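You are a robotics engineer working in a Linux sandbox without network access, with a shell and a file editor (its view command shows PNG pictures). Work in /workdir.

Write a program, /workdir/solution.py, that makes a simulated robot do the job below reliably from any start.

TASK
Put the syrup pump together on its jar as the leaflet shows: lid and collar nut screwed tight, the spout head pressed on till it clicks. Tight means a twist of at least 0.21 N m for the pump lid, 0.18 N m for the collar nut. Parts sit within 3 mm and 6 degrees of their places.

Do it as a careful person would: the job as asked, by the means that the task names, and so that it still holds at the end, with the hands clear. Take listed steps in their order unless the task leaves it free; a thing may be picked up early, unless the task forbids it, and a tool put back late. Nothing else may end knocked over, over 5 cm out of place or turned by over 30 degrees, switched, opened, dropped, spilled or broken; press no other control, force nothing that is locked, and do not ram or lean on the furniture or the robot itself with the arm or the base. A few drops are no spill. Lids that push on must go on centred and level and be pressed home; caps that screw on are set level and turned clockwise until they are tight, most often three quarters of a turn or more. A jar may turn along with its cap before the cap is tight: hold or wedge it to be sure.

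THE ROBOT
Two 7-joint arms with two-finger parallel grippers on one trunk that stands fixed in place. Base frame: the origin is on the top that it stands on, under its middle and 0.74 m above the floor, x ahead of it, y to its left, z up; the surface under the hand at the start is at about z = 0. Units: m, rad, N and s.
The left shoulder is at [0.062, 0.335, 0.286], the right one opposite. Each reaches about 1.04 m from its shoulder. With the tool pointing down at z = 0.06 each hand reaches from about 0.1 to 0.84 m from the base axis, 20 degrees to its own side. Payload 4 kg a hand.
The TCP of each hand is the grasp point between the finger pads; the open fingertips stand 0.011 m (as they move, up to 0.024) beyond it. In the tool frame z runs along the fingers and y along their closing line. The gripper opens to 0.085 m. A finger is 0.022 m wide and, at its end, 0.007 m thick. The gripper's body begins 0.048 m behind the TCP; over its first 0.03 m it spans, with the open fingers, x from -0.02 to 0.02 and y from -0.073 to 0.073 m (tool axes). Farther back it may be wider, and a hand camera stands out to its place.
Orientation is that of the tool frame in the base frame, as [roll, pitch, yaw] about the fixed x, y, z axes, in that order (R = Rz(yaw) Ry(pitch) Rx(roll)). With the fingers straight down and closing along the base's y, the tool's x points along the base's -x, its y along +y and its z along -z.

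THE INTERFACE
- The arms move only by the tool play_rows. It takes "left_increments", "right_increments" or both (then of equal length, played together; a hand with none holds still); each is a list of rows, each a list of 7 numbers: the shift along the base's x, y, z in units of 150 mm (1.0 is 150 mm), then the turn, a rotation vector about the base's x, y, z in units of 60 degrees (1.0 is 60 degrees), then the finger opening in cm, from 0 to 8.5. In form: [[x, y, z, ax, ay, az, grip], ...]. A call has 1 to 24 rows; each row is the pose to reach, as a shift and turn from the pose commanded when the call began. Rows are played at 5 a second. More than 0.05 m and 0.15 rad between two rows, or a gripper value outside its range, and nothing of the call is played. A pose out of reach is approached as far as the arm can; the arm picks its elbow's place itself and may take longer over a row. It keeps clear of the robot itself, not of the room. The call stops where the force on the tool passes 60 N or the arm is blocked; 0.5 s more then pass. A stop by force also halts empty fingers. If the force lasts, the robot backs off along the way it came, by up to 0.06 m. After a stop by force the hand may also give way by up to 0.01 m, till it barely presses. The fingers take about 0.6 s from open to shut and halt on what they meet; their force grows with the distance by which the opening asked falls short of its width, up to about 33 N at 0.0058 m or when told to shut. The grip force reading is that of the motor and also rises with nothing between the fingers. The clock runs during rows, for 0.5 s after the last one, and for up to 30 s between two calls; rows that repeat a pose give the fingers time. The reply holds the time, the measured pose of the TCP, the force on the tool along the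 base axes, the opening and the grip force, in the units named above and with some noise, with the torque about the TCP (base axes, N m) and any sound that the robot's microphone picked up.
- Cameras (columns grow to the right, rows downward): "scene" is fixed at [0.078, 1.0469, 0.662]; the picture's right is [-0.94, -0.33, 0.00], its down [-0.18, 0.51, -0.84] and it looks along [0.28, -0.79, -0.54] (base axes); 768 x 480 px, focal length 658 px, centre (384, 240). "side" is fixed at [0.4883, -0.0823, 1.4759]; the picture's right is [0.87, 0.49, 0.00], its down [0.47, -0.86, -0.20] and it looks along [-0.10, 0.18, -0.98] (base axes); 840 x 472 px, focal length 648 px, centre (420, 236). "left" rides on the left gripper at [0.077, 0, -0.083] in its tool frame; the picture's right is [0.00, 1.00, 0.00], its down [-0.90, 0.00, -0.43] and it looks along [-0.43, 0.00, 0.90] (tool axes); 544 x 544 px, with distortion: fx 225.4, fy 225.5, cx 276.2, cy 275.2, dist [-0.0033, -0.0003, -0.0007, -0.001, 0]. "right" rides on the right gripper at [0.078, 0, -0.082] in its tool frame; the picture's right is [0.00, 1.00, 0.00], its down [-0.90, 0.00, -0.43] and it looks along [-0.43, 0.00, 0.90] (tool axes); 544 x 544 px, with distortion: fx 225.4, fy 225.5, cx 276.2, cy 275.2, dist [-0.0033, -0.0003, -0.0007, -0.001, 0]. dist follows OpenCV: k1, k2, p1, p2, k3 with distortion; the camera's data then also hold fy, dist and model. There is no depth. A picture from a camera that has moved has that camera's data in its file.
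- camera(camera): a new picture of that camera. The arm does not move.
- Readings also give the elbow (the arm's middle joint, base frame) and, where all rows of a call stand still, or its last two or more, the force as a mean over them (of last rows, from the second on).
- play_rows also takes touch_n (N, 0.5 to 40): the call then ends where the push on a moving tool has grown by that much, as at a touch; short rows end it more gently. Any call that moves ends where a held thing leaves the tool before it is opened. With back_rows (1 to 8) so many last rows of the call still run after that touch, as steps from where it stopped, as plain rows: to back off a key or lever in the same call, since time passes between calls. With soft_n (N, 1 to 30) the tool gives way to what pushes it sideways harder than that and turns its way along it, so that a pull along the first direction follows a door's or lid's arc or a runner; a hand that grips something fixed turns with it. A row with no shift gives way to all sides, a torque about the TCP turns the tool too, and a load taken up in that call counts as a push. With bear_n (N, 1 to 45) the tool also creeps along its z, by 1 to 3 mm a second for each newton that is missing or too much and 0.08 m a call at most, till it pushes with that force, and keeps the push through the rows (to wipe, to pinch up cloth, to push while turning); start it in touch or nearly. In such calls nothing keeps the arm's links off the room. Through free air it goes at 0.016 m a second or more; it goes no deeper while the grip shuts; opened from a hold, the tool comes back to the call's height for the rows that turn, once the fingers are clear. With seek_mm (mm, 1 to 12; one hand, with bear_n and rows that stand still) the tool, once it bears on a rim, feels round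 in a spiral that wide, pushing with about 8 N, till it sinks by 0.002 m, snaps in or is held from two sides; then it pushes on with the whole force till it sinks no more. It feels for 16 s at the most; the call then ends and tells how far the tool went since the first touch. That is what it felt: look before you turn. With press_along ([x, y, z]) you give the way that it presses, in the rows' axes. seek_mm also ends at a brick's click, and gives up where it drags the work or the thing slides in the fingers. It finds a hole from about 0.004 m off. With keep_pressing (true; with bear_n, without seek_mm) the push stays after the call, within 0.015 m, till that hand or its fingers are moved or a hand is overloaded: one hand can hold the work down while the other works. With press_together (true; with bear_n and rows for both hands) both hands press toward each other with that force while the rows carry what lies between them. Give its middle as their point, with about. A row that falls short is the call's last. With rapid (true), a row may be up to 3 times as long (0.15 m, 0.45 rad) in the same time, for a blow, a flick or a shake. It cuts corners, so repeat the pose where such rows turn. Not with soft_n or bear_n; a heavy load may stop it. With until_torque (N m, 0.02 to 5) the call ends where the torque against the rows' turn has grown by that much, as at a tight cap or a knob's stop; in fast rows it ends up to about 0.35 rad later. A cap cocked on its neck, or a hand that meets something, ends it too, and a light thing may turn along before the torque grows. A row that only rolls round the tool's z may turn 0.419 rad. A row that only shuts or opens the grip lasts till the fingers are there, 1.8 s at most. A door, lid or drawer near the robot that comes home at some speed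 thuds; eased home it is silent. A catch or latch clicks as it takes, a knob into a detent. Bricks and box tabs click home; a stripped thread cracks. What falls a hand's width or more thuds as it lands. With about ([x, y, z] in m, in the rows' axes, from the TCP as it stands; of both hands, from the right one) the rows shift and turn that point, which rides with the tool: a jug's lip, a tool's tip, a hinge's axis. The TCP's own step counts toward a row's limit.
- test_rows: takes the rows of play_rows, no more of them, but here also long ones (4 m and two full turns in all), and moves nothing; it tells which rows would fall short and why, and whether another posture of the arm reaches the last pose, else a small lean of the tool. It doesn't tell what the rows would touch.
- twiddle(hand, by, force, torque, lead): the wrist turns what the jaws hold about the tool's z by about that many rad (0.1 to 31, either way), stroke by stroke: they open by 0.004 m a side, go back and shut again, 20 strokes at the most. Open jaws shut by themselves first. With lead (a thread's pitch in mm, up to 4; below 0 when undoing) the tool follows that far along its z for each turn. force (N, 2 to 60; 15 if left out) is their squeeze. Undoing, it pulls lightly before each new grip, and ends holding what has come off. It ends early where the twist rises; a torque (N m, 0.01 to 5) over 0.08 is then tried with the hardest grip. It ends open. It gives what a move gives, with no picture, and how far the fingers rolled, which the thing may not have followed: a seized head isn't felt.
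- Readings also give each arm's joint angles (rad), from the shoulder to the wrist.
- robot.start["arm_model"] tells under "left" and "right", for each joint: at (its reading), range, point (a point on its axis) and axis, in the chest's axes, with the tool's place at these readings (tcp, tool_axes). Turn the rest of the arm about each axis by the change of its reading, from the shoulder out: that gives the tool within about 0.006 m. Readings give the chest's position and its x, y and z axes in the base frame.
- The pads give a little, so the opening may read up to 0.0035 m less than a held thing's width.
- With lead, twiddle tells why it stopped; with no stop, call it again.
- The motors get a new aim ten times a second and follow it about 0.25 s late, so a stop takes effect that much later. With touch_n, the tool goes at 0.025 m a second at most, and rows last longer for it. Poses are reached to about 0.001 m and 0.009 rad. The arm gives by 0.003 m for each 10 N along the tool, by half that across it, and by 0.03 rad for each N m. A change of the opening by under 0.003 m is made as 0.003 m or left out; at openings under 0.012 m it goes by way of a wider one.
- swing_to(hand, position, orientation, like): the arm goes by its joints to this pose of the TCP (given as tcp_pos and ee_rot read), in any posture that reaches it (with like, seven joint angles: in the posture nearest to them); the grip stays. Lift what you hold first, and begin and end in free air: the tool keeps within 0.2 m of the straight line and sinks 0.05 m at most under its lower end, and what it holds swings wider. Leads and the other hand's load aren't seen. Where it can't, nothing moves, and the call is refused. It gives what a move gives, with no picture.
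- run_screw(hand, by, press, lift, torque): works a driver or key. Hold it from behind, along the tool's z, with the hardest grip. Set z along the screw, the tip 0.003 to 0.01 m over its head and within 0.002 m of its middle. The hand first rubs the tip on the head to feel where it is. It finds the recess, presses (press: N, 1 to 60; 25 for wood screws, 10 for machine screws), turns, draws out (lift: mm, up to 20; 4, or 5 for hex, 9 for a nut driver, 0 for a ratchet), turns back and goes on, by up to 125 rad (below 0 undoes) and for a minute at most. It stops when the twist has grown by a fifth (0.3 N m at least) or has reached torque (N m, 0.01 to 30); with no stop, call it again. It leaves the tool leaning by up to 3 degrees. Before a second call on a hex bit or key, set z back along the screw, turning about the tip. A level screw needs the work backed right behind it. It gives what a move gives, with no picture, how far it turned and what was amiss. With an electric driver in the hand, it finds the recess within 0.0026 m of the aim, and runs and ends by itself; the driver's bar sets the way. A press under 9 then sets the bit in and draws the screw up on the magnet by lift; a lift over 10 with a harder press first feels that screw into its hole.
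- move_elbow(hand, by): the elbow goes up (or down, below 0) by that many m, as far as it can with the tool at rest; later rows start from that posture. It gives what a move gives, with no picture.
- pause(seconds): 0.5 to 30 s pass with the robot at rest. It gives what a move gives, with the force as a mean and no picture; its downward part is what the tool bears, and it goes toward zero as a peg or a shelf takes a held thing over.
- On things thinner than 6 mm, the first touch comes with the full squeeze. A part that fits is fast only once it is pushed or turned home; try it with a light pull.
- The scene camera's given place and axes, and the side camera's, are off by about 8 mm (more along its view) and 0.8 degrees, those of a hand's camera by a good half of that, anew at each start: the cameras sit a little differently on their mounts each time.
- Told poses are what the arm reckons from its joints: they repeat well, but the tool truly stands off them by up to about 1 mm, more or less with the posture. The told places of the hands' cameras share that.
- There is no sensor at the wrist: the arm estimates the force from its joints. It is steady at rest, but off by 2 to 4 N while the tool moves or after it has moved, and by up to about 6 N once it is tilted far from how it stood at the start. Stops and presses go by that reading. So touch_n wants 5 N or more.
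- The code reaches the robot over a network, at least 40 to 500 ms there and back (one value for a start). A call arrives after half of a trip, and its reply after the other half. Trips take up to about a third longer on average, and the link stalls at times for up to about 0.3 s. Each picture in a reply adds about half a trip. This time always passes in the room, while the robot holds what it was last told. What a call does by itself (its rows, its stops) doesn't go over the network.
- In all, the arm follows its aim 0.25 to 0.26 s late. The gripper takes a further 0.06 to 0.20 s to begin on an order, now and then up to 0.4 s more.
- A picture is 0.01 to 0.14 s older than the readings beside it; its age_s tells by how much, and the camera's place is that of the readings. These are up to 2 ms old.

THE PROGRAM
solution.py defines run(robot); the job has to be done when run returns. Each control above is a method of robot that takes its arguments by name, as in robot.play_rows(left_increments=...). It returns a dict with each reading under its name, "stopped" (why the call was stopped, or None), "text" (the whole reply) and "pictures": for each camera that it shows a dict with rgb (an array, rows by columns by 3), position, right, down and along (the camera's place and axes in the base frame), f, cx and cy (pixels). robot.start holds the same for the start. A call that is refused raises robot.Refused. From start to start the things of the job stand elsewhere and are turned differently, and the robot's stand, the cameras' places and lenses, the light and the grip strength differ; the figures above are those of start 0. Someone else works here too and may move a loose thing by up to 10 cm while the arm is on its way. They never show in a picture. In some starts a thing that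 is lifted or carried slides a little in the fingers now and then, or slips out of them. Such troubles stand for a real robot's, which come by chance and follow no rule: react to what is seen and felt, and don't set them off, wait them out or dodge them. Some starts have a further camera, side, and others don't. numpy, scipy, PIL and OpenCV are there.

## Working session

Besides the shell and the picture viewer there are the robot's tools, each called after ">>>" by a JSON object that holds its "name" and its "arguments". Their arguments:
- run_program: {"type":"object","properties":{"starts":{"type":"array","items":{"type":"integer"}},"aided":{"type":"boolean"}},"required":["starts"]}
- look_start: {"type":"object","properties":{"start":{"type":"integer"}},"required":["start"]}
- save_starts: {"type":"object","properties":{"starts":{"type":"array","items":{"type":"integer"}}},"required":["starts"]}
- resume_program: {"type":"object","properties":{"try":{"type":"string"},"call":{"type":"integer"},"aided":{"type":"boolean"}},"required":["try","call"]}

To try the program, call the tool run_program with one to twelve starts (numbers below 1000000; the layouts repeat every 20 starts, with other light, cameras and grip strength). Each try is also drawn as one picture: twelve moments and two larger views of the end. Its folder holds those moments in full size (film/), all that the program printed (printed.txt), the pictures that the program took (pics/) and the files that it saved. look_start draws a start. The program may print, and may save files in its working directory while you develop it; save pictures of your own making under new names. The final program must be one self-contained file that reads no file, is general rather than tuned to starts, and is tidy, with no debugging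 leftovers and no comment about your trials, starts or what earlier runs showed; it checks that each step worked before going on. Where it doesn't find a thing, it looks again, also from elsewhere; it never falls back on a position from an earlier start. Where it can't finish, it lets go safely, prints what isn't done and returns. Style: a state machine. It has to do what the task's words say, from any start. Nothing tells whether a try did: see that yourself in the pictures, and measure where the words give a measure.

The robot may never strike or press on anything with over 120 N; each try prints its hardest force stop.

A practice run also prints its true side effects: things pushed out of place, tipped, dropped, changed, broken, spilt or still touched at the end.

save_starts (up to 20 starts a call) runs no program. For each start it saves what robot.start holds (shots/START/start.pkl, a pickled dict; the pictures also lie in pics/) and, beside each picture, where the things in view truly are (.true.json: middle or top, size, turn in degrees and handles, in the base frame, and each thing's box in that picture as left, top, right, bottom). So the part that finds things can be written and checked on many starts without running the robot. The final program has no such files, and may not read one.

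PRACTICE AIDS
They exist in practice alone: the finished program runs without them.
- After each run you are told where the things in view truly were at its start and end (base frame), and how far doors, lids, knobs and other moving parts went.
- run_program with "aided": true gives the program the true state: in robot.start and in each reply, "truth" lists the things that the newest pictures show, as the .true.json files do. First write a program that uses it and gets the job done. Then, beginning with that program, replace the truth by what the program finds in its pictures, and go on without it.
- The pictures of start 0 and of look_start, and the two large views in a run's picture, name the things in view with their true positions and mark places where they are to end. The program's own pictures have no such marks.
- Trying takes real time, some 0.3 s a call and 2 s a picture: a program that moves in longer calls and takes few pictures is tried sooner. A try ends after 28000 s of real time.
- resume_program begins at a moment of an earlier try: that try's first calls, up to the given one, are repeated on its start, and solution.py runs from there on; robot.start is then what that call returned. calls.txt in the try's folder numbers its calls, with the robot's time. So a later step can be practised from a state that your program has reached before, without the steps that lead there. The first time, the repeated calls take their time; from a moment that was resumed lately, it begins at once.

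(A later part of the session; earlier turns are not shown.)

```bash
cd /workdir && ls && wc -l src/*.py dev/*.py && cat src/10_geometry.py src/20_parts.py
```

```text
build.py
dev
pics
runs
shots
solution.py
src
start0
view
  115 src/10_geometry.py
   81 src/20_parts.py
  205 src/30_arm.py
  159 src/40_planner.py
   41 dev/common.py
   90 dev/exp1.py
   15 dev/exp2.py
  206 dev/exp3.py
   24 dev/kin0.py
   63 dev/lib0.py
   39 dev/mock.py
   23 dev/show.py
 1061 total
import cv2
import numpy as np
from scipy import ndimage
from scipy.spatial.transform import Rotation

# ----------------------------------------------------------------------------
# Geometry: a pose is a 4 x 4 matrix; lengths are in metres, angles in radians
# ----------------------------------------------------------------------------

UP = np.array([0.0, 0.0, 1.0])
DEGREE = np.pi / 180
inverse = np.linalg.inv


class Setback(Exception):
    """A step did not work out; the state machine takes a fresh look and tries again."""


def length(v):
    return np.linalg.norm(v, axis=-1)


def unit(v):
    v = np.asarray(v, float)
    return v / np.maximum(length(v), 1e-12)[..., None]


def wrap(angle):
    return (angle + np.pi) % (2 * np.pi) - np.pi


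def heading(angle):
    return np.stack([np.cos(angle), np.sin(angle), np.zeros_like(angle, float)], axis=-1)


def pose_of(position=(0, 0, 0), axes=np.eye(3)):
    pose = np.eye(4)
    pose[:3, :3], pose[:3, 3] = axes, position
    return pose


def shift(x=0.0, y=0.0, z=0.0):
    return pose_of((x, y, z))


def turn(x=0.0, y=0.0, z=0.0):
    return pose_of(axes=Rotation.from_rotvec((x, y, z)).as_matrix())


def pose_along(position, axis):
    """A pose whose z is the given axis and whose y is level."""
    z = unit(axis)
    y = unit(np.cross(UP, z)) if abs(z[2]) < 0.999999 else np.array([0.0, 1.0, 0.0])
    return pose_of(position, np.column_stack([np.cross(y, z), y, z]))


def yaw_of(pose):
    return np.arctan2(pose[1, 0], pose[0, 0])


def lean_of(pose):
    return np.arccos(np.clip(pose[2, 2], -1, 1))


def transform(pose, points):
    return np.asarray(points) @ pose[:3, :3].T + pose[:3, 3]


def gap(start, end):
    """The shift and the rotation vector that lead from one pose (or stack of poses) to another."""
    rotation = end[..., :3, :3] @ np.swapaxes(start[..., :3, :3], -1, -2)
    return end[..., :3, 3] - start[..., :3, 3], Rotation.from_matrix(rotation).as_rotvec()


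def moved(pose, offset, rotation=(0, 0, 0)):
    return pose_of(pose[:3, 3] + offset, Rotation.from_rotvec(rotation).as_matrix() @ pose[:3, :3])


def between(start, end, count):
    """Evenly spaced poses after start, up to and with end."""
    offset, rotation = gap(start, end)
    share = np.arange(1, count + 1)[:, None] / count
    poses = np.tile(np.eye(4), (count, 1, 1))
    poses[:, :3, 3] = start[:3, 3] + share * offset
    poses[:, :3, :3] = Rotation.from_rotvec(share * rotation).as_matrix() @ start[:3, :3]
    return poses


POINT_DOWN = turn(y=np.pi)


class Cylinder:
    """A solid cylinder that stands on the origin of a pose, along its z."""

    def __init__(self, pose, radius, low, high):
        self.into, self.radius, self.low, self.high = inverse(pose), radius, low, high

    def distance(self, points):
        local = transform(self.into, points)
        radial = np.hypot(local[..., 0], local[..., 1]) - self.radius
        axial = np.maximum(self.low - local[..., 2], local[..., 2] - self.high)
        outside = np.hypot(np.maximum(radial, 0), np.maximum(axial, 0))
        return outside + np.minimum(np.maximum(radial, axial), 0)


class Box:
    """A solid box between two corners, in the axes of a pose."""

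    def __init__(self, pose, low, high):
        self.into, self.low, self.high = inverse(pose), np.array(low), np.array(high)

    def distance(self, points):
        local = transform(self.into, points)
        beyond = np.maximum(self.low - local, local - self.high)
        return length(np.maximum(beyond, 0)) + np.minimum(beyond.max(axis=-1), 0)


# ----------------------------------------------------------------------------
# The things of the job. A part's frame has its origin in the middle of its foot, z up as it is built in.
# ----------------------------------------------------------------------------

class Part:
    """A turned part: its outline as (radius, height) corners, the band that the fingers take, and its seat's height."""

    def __init__(self, name, outline, band=(0, 0, 0), seat=0.0, slant=0):
        self.name = name
        self.outline = np.array(outline) / 1000
        self.width, self.band_low, self.band_high = np.array(band) / 1000
        self.seat, self.slant = seat / 1000, slant * DEGREE
        self.radius, self.height = self.outline.max(axis=0)
        self.drums = [(max(r0, r1), z0, z1) for (r0, z0), (r1, z1) in zip(self.outline, self.outline[1:]) if z1 > z0]

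    def solids(self, pose):
        return [Cylinder(pose, *drum) for drum in self.drums]

    def spheres(self):
        """Rows of x, y, z and radius that roughly cover the part."""
        rows = []
        for radius, low, high in self.drums:
            size = min(radius, max((high - low) / 2, 0.005))
            count = int(np.ceil((high - low) / (2 * size)))
            for z in np.linspace(low + size, high - size, count) if count > 1 else [(low + high) / 2]:
                around = heading(np.arange(8) * np.pi / 4) * (radius - size) if radius > size else np.zeros((1, 3))
                rows.extend((x, y, z, size) for x, y, _ in around)
        return np.array(rows)


JAR = Part("syrup jar", [(0, 0), (66, 0), (66, 5), (55, 12), (55, 115), (53, 115), (53, 8), (0, 8)])
LID = Part("pump lid", [(59, 0), (59, 14), (26, 14), (26, 28), (20, 28), (20, 43), (16, 43), (16, 0)], (52, 17, 28), 105, 30)
BARREL = Part("pump barrel", [(0, 0), (5, 0), (5, 48), (14, 58), (14, 130), (18, 130), (18, 139), (11, 139), (11, 60)], (28, 92, 125), 18, 90)
BALL = Part("valve ball", [(0, 0), (7, 0), (7, 14), (0, 14)], (14, 1.6, 9), 84, 45)
SPRING = Part("pump spring", [(8.5, 0), (10.5, 0), (10.5, 45), (8.5, 45)], (21, 26, 45), 86, 90)
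PLUNGER = Part("pump plunger", [(0, 0), (10.5, 0), (10.5, 16), (5, 16), (5, 92), (0, 92)], (10, 64, 92), 131, 90)
BUSH = Part("guide bush", [(5.5, 0), (10.5, 0), (10.5, 8), (17, 8), (17, 11), (8.75, 11), (8.75, 25), (5.5, 25)], (17.5, 12.5, 25), 149, 15)
NUT = Part("collar nut", [(20.5, 0), (26, 0), (26, 27), (9.5, 27), (9.5, 23), (20.5, 23)], (52, 10, 27), 145, 15)
RING = Part("portion ring", [(5.5, 0), (12, 0), (12, 16), (5.5, 16)], (24, 2.5, 16), 174, 15)
SPOUT = Part("spout head", [(5, 0), (19, 0), (19, 26), (0, 26)], (38, 6, 26), 210, 15)
STEPS = [LID, BARREL, BALL, SPRING, PLUNGER, BUSH, NUT, RING, SPOUT]


def rack_solids(pose):
    """The drain rack's plate and pegs; its x points to the tall socket."""
    pegs = [(0.085, 0.014, 0.054), (0.025, 0.016, 0.018), (-0.030, 0.009, 0.022), (-0.085, 0.010, 0.024)]
    return [Box(pose, (-0.11, -0.035, 0), (0.11, 0.035, 0.008)),
            *[Cylinder(pose @ shift(x), radius, 0, top) for x, radius, top in pegs]]


def leaflet_solids(pose):
    """The leaflet's sloping sheet, which faces -y, and its prop."""
    sheet = pose @ shift(y=-0.096) @ turn(x=55 * DEGREE)
    return [Box(sheet, (-0.21, 0, -0.01), (0.21, 0.325, 0.002)), Box(pose, (-0.21, 0, 0), (0.21, 0.097, 0.13))]


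class World:
    """Where the things are thought to be, as solids to keep clear of."""

    def __init__(self, arms):
        self.poses = {}
        self.solids = {arm.name: [Cylinder(pose_of(arm.base), 0.05, 0, 0.30)] for arm in arms}
        self.solids["mast"] = [Cylinder(np.eye(4), 0.055, 0, 0.1), Box(np.eye(4), (-0.1, -0.04, 0.07), (0.085, 0.04, 0.115)),
                               Cylinder(shift(z=0.1) @ turn(y=-15 * DEGREE), 0.03, 0, 1.0)]
        self.solids["table"] = [Box(np.eye(4), (-2, -2, -1), (2, 2, 0))]

    def put(self, part, pose):
        self.poses[part] = pose
        self.solids[part] = part.solids(pose)
        if part is SPOUT:
            self.solids[part].append(Box(pose, (0, -0.006, 0.004), (0.083, 0.006, 0.024)))

    def take(self, part):
        self.poses.pop(part, None)
        self.solids.pop(part, None)

    def distance(self, points, skip=()):
        return np.min([solid.distance(points) for key, solids in self.solids.items() if key not in skip
                       for solid in solids], axis=0)
```

```bash
cd /workdir && cat src/30_arm.py src/40_planner.py
```

```text
# ----------------------------------------------------------------------------
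# The arms: kinematics, body and the calls that move them
# ----------------------------------------------------------------------------

FULL_OPENING = 0.085
ROW_STEP, ROW_TURN, ROWS_PER_CALL = 0.046, 0.14, 24
JOINT_MARGIN = 0.06


def tip_depth(opening):
    """How far the fingertips stand beyond the TCP; the fingers swing on an arc."""
    return np.sqrt(0.0571 ** 2 - (opening / 2 - 0.0051) ** 2) - 0.0327


def hand_spheres(opening):
    """Rows of x, y, z and radius, in the tool frame, that cover the gripper and its cameras."""
    tip, half = tip_depth(opening), opening / 2
    paired = [(0.007, half + 0.004, tip - 0.004, 0.004), (-0.007, half + 0.004, tip - 0.004, 0.004),
              (0.0, half + 0.004, tip - 0.004, 0.004), (0.004, half + 0.007, tip - 0.015, 0.008),
              (-0.004, half + 0.007, tip - 0.015, 0.008), (0.0, half + 0.008, tip - 0.030, 0.012),
              (0.0, half + 0.010, tip - 0.047, 0.017), (0.0, half + 0.022, tip - 0.060, 0.018),
              (0.0, 0.054, -0.085, 0.021), (0.0, 0.020, -0.073, 0.025), (0.060, 0.026, -0.168, 0.028)]
    central = [(0.0, 0.0, -0.100, 0.042), (0.0, 0.0, -0.140, 0.046), (0.085, 0.0, -0.093, 0.028),
               (0.055, 0.0, -0.112, 0.022)]
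    return np.array(paired + [(x, -y, z, r) for x, y, z, r in paired] + central)


class Arm:
    """One arm: its model, its last readings and the pose that it was last told."""

    # Spheres along the links: from joint, to joint, share of the way, radius.
    LINKS = np.array([(1, 3, 0.4, 0.055), (1, 3, 0.6, 0.055), (1, 3, 0.8, 0.06), (1, 3, 1.0, 0.07),
                      (3, 5, 0.25, 0.055), (3, 5, 0.5, 0.05), (3, 5, 0.75, 0.05), (3, 5, 1.0, 0.06),
                      (5, 6, 0.4, 0.052), (5, 6, 0.75, 0.048)])

    def __init__(self, name, start):
        model = start["arm_model"][name]
        chest = pose_of(start["chest position"], np.transpose(start["chest axes"]))
        self.name = name
        self.rest = np.array(model["at"])
        self.low, self.high = np.transpose(model["range"])
        self.points = transform(chest, model["point"])
        self.axes = unit(np.array(model["axis"]) @ chest[:3, :3].T)
        self.cross = np.cross(self.axes[:, None], -np.eye(3))
        self.tool = chest @ pose_of(model["tcp"], Rotation.from_matrix(np.transpose(model["tool_axes"])).as_matrix())
        self.base = self.points[0] * (1, 1, 0)
        self.read(start)
        self.aim, self.aim_readings, self.order = self.pose, 1, FULL_OPENING
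        self.load = np.zeros((0, 4))

    def read(self, reply):
        axes = Rotation.from_euler("xyz", reply[self.name + "_ee_rot"]).as_matrix()
        self.pose = pose_of(reply[self.name + "_tcp_pos"], axes)
        self.joints = np.array(reply[self.name + "_joint angles"])
        self.opening = reply[self.name + "_gripper_width"]
        self.force = np.array(reply.get(self.name + "_mean force", reply[self.name + "_ft_force"]))
        self.torque = np.array(reply[self.name + "_ft_torque"])

    def forward(self, joints):
        """For rows of joint angles: the tool poses, and each joint's point and axis."""
        count = len(joints)
        rotation, origin = np.tile(np.eye(3), (count, 1, 1)), np.zeros((count, 3))
        points, axes = np.empty((count, 7, 3)), np.empty((count, 7, 3))
        for i, cross in enumerate(self.cross):
            points[:, i], axes[:, i] = rotation @ self.points[i] + origin, rotation @ self.axes[i]
            angle = (joints[:, i] - self.rest[i])[:, None, None]
            rotation = rotation @ (np.eye(3) + np.sin(angle) * cross + (1 - np.cos(angle)) * (cross @ cross))
            origin = points[:, i] - rotation @ self.points[i]
        poses = np.tile(np.eye(4), (count, 1, 1))
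        poses[:, :3, :3], poses[:, :3, 3] = rotation @ self.tool[:3, :3], rotation @ self.tool[:3, 3] + origin
        return poses, points, axes

    def solve(self, joints, goals, rounds=8):
        """Go to the goals by the least joint motion, as the arm does; gives joints and whether they got there."""
        for _ in range(rounds):
            poses, points, axes = self.forward(joints)
            error = np.hstack(gap(poses, goals))
            jacobian = np.concatenate([np.cross(axes, poses[:, None, :3, 3] - points), axes], axis=2)
            normal = np.swapaxes(jacobian, 1, 2) @ jacobian + 2e-5 * np.eye(6)
            step = (jacobian @ np.linalg.solve(normal, error[..., None]))[..., 0]
            joints = joints + step / np.maximum(1, np.abs(step).max(axis=1, keepdims=True) / 0.3)
        return joints, (np.abs(error).max(axis=1) < 0.003) & (self.slack(joints) > JOINT_MARGIN)

    def slack(self, joints):
        """How far each posture is from a joint's end or from a stretched elbow."""
        return np.minimum(np.minimum(joints - self.low, self.high - joints).min(axis=-1), joints[..., 3] - 0.2)

    def postures(self, goals, swivels=(0.0,)):
        """Elbow-up postures for each goal, by swivel and wrist flip: (goals, kinds, 7), and which are good."""
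        straight, points, axes = (item[0] for item in self.forward(np.zeros((1, 7))))
        sense = np.sign(axes[:, 2])
        upper, fore, hand = np.diff([points[1, 2], points[3, 2], points[5, 2], straight[2, 3]])
        shape = (len(goals), 2 * len(swivels))
        goals = np.repeat(goals, shape[1], axis=0)
        swivel = np.tile(np.repeat(swivels, 2), shape[0])
        flip = np.tile([1, -1], len(goals) // 2)

        wrist = goals[:, :3, 3] - hand * goals[:, :3, 2] - self.base - UP * points[1, 2]
        bend = np.arccos(np.clip((length(wrist) ** 2 - upper ** 2 - fore ** 2) / (2 * upper * fore), -0.9, 0.99))
        radius = length(wrist[:, :2])
        aside = np.arcsin(np.clip(fore * np.sin(bend) * np.sin(swivel) / radius, -0.95, 0.95))
        joints = np.zeros((len(goals), 7))
        joints[:, 0] = sense[0] * wrap(np.arctan2(wrist[:, 1], wrist[:, 0]) - aside)
        joints[:, 1] = (np.arctan2(radius * np.cos(aside), wrist[:, 2])
                        - np.arctan2(fore * np.sin(bend) * np.cos(swivel), upper + fore * np.cos(bend)))
        joints[:, 2], joints[:, 3] = sense[2] * swivel, bend

        poses, _, axes = self.forward(joints)
        basis = np.stack([np.cross(axes[:, 5], poses[:, :3, 2]), axes[:, 5], poses[:, :3, 2]], axis=2)
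        rest = np.swapaxes(basis, 1, 2) @ goals[:, :3, :3] @ np.swapaxes(poses[:, :3, :3], 1, 2) @ basis
        joints[:, 4] = sense[4] * np.arctan2(flip * rest[:, 1, 2], flip * rest[:, 0, 2])
        joints[:, 5] = flip * np.arccos(np.clip(rest[:, 2, 2], -1, 1))
        joints[:, 6] = sense[6] * np.arctan2(flip * rest[:, 2, 1], -flip * rest[:, 2, 0])
        joints, good = self.solve(joints, goals)
        return joints.reshape(*shape, 7), good.reshape(shape)

    def link_spheres(self, points):
        first, second = self.LINKS[:, 0].astype(int), self.LINKS[:, 1].astype(int)
        return points[:, first] + self.LINKS[:, 2:3] * (points[:, second] - points[:, first]), self.LINKS[:, 3]

    def outline(self):
        """Centres and radii of a few spheres that cover the whole arm as it stands."""
        poses, points, _ = self.forward(self.joints[None])
        centres, radii = self.link_spheres(points)
        hand = np.array([(0, 0.03, -0.015, 0.036), (0, -0.03, -0.015, 0.036), (0, 0.04, -0.07, 0.045),
                         (0, -0.04, -0.07, 0.045), (0, 0, -0.13, 0.05), (0.08, 0, -0.095, 0.034),
                         (0.055, 0, -0.168, 0.05), *self.load])
        return (np.vstack([points[0, 1], 0.8 * points[0, 1] + 0.2 * points[0, 3], centres[0],
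                           transform(poses[0], hand[:, :3])]), np.r_[0.072, 0.058, radii, hand[:, 3]])


class Rig:
    """The robot's controls, in terms of poses."""

    def __init__(self, robot):
        self.robot = robot
        self.arms = [Arm(name, robot.start) for name in ("left", "right")]

    def other(self, arm):
        return self.arms[arm is self.arms[0]]

    def call(self, control, **arguments):
        try:
            reply = getattr(self.robot, control)(**arguments)
        except self.robot.Refused as refusal:
            raise Setback(f"{control} was refused: {refusal}") from refusal
        if "left_tcp_pos" in reply:
            for arm in self.arms:
                arm.read(reply)
        return reply

    def special(self, control, arm, **arguments):
        """Use a control that steers the hand by itself."""
        reply = self.call(control, hand=arm.name, **arguments)
        arm.aim, arm.aim_readings = arm.pose, 0
        return reply

    def play(self, paths, **options):
        """Play rows of poses, given by arm; tells whether all were played, and gives the last reply."""
        count = max(len(path) for path in paths.values())
        for first in range(0, count, ROWS_PER_CALL):
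            index = np.arange(first, min(first + ROWS_PER_CALL, count))
            chunks = {arm: np.asarray(path)[np.minimum(index, len(path) - 1)] for arm, path in paths.items()}
            rows = {}
            for arm, chunk in chunks.items():
                offset, rotation = gap(arm.aim, chunk)
                rows[arm.name + "_increments"] = np.column_stack(
                    [offset / 0.15, rotation / (60 * DEGREE), np.full(len(chunk), 100 * arm.order)]).tolist()
            reply = self.call("play_rows", **rows, **options)
            whole = not reply["stopped"] and "out of reach" not in reply["text"]
            for arm, chunk in chunks.items():
                self.track_aim(arm, chunk[-1], whole and "bear_n" not in options and "soft_n" not in options)
            if not whole:
                break
        return whole, reply

    @staticmethod
    def track_aim(arm, told, as_told):
        """Rows count from the commanded pose: keep it, and learn it anew from the readings after a stop."""
        if not as_told:
            arm.aim, arm.aim_readings = arm.pose, 0
            return
        offset, rotation = gap(told, arm.pose)
        arm.aim = told
        if length(arm.force) < 7 and length(gap(told, arm.pose)[0]) < 0.02:
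            arm.aim_readings += 1
            arm.aim = moved(told, offset / arm.aim_readings, rotation / arm.aim_readings)

    def glide(self, arm, *goals, step=ROW_STEP, settle=0, **options):
        """Move in straight lines through the goals."""
        path, start = [], arm.aim
        for goal in goals:
            offset, rotation = gap(start, goal)
            path.extend(between(start, goal, 1 + int(max(length(offset) / step, length(rotation) / ROW_TURN))))
            start = goal
        return self.play({arm: path + [start] * settle}, **options)

    def set_fingers(self, arm, opening):
        arm.order = float(np.clip(opening, 0, FULL_OPENING))
        self.play({arm: [arm.aim] * 2})

    def picture(self, arm):
        return self.call("camera", camera=arm.name)["pictures"][arm.name]


# ----------------------------------------------------------------------------
# Planning: postures and ways that keep clear of everything known
# ----------------------------------------------------------------------------

SWIVELS = (0.0, 0.6, -0.6, 1.1, -1.1)
TRAVEL_MARGIN = 0.025


def as_rows(start, path):
    """Thin a finely sampled path out to rows that are as long as the robot allows."""
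    offset, rotation = gap(np.concatenate([start[None], path[:-1]]), path)
    effort = np.cumsum(np.maximum(length(offset) / ROW_STEP, length(rotation) / ROW_TURN))
    count = int(effort[-1]) + 1
    rows = []
    for mark in np.arange(1, count + 1) * effort[-1] / count:
        i = min(np.searchsorted(effort, mark), len(path) - 1)
        before, spent = (path[i - 1], effort[i - 1]) if i else (start, 0.0)
        share = (mark - spent) / max(effort[i] - spent, 1e-9)
        rows.append(moved(before, share * offset[i], share * rotation[i]))
    return rows


class Planner:
    """Chooses postures and ways, and has the rig follow them."""

    def __init__(self, rig, world):
        self.rig, self.world = rig, world

    def hand_clearance(self, poses, opening, skip=(), load=()):
        """Least distance of the hand from the things in the room, for each tool pose."""
        spheres = np.vstack([hand_spheres(opening), np.reshape(load, (-1, 4))])
        centres = spheres[:, :3] @ np.swapaxes(poses[:, :3, :3], 1, 2) + poses[:, None, :3, 3]
        return (self.world.distance(centres, skip) - spheres[:, 3]).min(axis=1)

    def arm_clearance(self, arm, joints, alone=False):
        """Least distance of the links from the room, and of links and hand from the robot, for each posture."""
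        poses, points, _ = arm.forward(joints)
        centres, radii = arm.link_spheres(points)
        room = (self.world.distance(centres, skip=[arm.name]) - radii).min(axis=1)
        spheres = np.vstack([hand_spheres(0.06)[[4, 7, 10, 15, 18, 21, 22, 23, 24]], arm.load])
        hand = spheres[:, :3] @ np.swapaxes(poses[:, :3, :3], 1, 2) + poses[:, None, :3, 3]
        centres, radii = np.concatenate([centres, hand], axis=1), np.r_[radii, spheres[:, 3]]
        own = length(centres[:, 7:, None] - centres[:, None, :2]) - radii[7:, None] - radii[:2]
        room = np.minimum(room, own.min(axis=(1, 2)))
        if alone:
            return room
        others, other_radii = self.rig.other(arm).outline()
        apart = length(centres[:, :, None] - others) - radii[:, None] - other_radii
        return np.minimum(room, apart.min(axis=(1, 2)))

    def strain(self, arm, joints, alone=False):
        """How awkward each posture is; infinite where it would touch something."""
        room = self.arm_clearance(arm, joints, alone)
        elbow = arm.forward(joints)[1][:, 3, 2]
        cost = (2 * np.maximum(0, 0.45 - arm.slack(joints)) + 15 * np.maximum(0, 0.06 - room)
                + 3 * np.maximum(0, 0.35 - np.abs(joints[:, 5])) + 0.3 * (joints[:, 5] < 0)
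                + 2 * np.maximum(0, 0.55 - elbow) + 0.1 * np.abs(joints[:, 2]))
        return np.where(room > 0.012, cost, np.inf)

    def ease(self, arm, *stations):
        """For stacks of poses passed in turn: the strain of the best posture for each, with the other arm away."""
        joints, good = arm.postures(stations[0], SWIVELS[:3])
        kinds = good.shape[1]
        cost = np.full(good.size, np.inf)
        index = np.flatnonzero(good)
        joints, worst = joints.reshape(-1, 7)[index], np.zeros(len(index))
        for station in stations:
            if len(index):
                joints, good = arm.solve(joints, station[index // kinds], 5)
                worst = np.maximum(worst, np.where(good, self.strain(arm, joints, alone=True), np.inf))
        cost[index] = worst
        return cost.reshape(-1, kinds).min(axis=1)

    def follow(self, arm, joints, paths):
        """Predict the postures along equally long paths: (paths, poses, 7), and which paths can be followed."""
        track, good = [], np.ones(len(paths), bool)
        for i in range(paths.shape[1]):
            before = joints
            joints, reached = arm.solve(joints, paths[:, i], 3)
            good &= (reached | (arm.slack(joints) > arm.slack(before) - 0.002) & (i < 8))
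            good &= np.abs(joints - before).max(axis=1) < 0.6
            track.append(joints)
        return np.stack(track, axis=1), good

    def way(self, arm, goal, then=(), skip=()):
        """Rows that lead to the goal and leave the arm able to go on to further poses, or None."""
        for start in self.ways(arm, goal, then, skip, by_joints=False):
            return as_rows(arm.aim, start[0])
        return None

    def ways(self, arm, goal, then, skip, by_joints):
        """Clear ways up, across and down to the goal, the best first: (poses, posture over the goal)."""
        ends, good = arm.postures(goal[None], SWIVELS)
        ends = np.vstack([ends[good], *[item for item, ok in zip(*arm.solve(arm.joints[None], goal[None], 15)) if ok]])
        if not len(ends):
            return
        opening = max(arm.opening, arm.order)
        ends_room = self.hand_clearance(np.array([arm.aim, goal]), opening, skip, arm.load)
        for height in (0.0, 0.10, 0.15, 0.20, 0.25, 0.30, 0.36, 0.42, 0.50):
            if 0 < height < min(arm.aim[2, 3], goal[2, 3]):
                continue
            first, last = (shift(z=max(0, height - pose[2, 3])) @ pose for pose in (arm.aim, goal))
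            begin = arm.solve(arm.joints[None], first[None])[0]
            over = arm.solve(ends, np.tile(last, (len(ends), 1, 1)))[0]
            across = begin + np.linspace(0, 1, 31)[1:, None] * (over - begin)[:, None]
            onward = [between(a, b, 3) for a, b in zip([goal, *then], then)]
            paths = np.array([np.concatenate([between(arm.aim, first, 5), arm.forward(joints)[0][:-1], last[None],
                                              between(last, goal, 5), *onward]) for joints in across])
            room = self.hand_clearance(paths[:, :40].reshape(-1, 4, 4), opening, skip, arm.load).reshape(-1, 40)
            travelled = [length(paths[:, :40, :3, 3] - pose[:3, 3]) for pose in (arm.aim, goal)]
            needed = np.minimum(TRAVEL_MARGIN, np.minimum(*[min(end, 0.01) - 0.002 + 0.1 * np.maximum(0, far - 0.08)
                                                           for end, far in zip(ends_room, travelled)]))
            clear = (room >= needed).all(axis=1)
            if not clear.any():
                continue
            paths, across, over = paths[clear], across[clear], over[clear]
            if by_joints:
                track, good = self.follow(arm, over, paths[:, 35:])
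                track = np.concatenate([across, track], axis=1)
            else:
                track, good = self.follow(arm, np.tile(arm.joints, (len(paths), 1)), paths)
            least = self.arm_clearance(arm, track.reshape(-1, 7)).reshape(len(paths), -1).min(axis=1)
            good &= least > min(0.012, self.arm_clearance(arm, arm.joints[None])[0] - 0.002)
            cost = self.strain(arm, track[:, -1]) + 0.1 * np.abs(np.diff(track, axis=1)).max(axis=2).sum(axis=1)
            for i in np.argsort(cost):
                if good[i] and np.isfinite(cost[i]):
                    yield paths[i, :40], over[i]

    def raise_elbow(self, arm):
        """Least-motion moves let the elbow drift sideways; bring it back up where that is clear."""
        joints, good = arm.postures(arm.pose[None])
        if not good.any():
            return
        best = min(joints[good], key=lambda item: np.abs(item - arm.joints)[4:].max())
        rise = np.diff(arm.forward(np.array([arm.joints, best]))[1][:, 3, 2])[0]
        on_the_way = arm.joints + np.linspace(0.2, 1, 5)[:, None] * (best - arm.joints)
        if rise > 0.03 and np.abs(best - arm.joints).max() < 1.8 and self.arm_clearance(arm, on_the_way).min() > 0.03:
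            self.rig.special("move_elbow", arm, by=float(rise - 0.004))

    def travel(self, arm, goal, then=(), skip=()):
        """Take the hand to the goal through free air."""
        rows = self.way(arm, goal, then, skip)
        if rows is None:
            self.raise_elbow(arm)
            rows = self.way(arm, goal, then, skip)
        if rows is not None:
            whole, reply = self.rig.play({arm: rows})
        else:
            path, over = next(self.ways(arm, goal, then, skip, by_joints=True), (None, None))
            if path is None:
                raise Setback(f"no clear way for the {arm.name} hand")
            self.rig.glide(arm, path[4])
            self.rig.special("swing_to", arm, position=path[34, :3, 3].tolist(), like=over.tolist(),
                             orientation=Rotation.from_matrix(path[34, :3, :3]).as_euler("xyz").tolist())
            whole, reply = self.rig.glide(arm, goal)
        if not whole:
            raise Setback(f"the {arm.name} hand did not arrive ({reply['stopped'] or 'out of reach'})")
```

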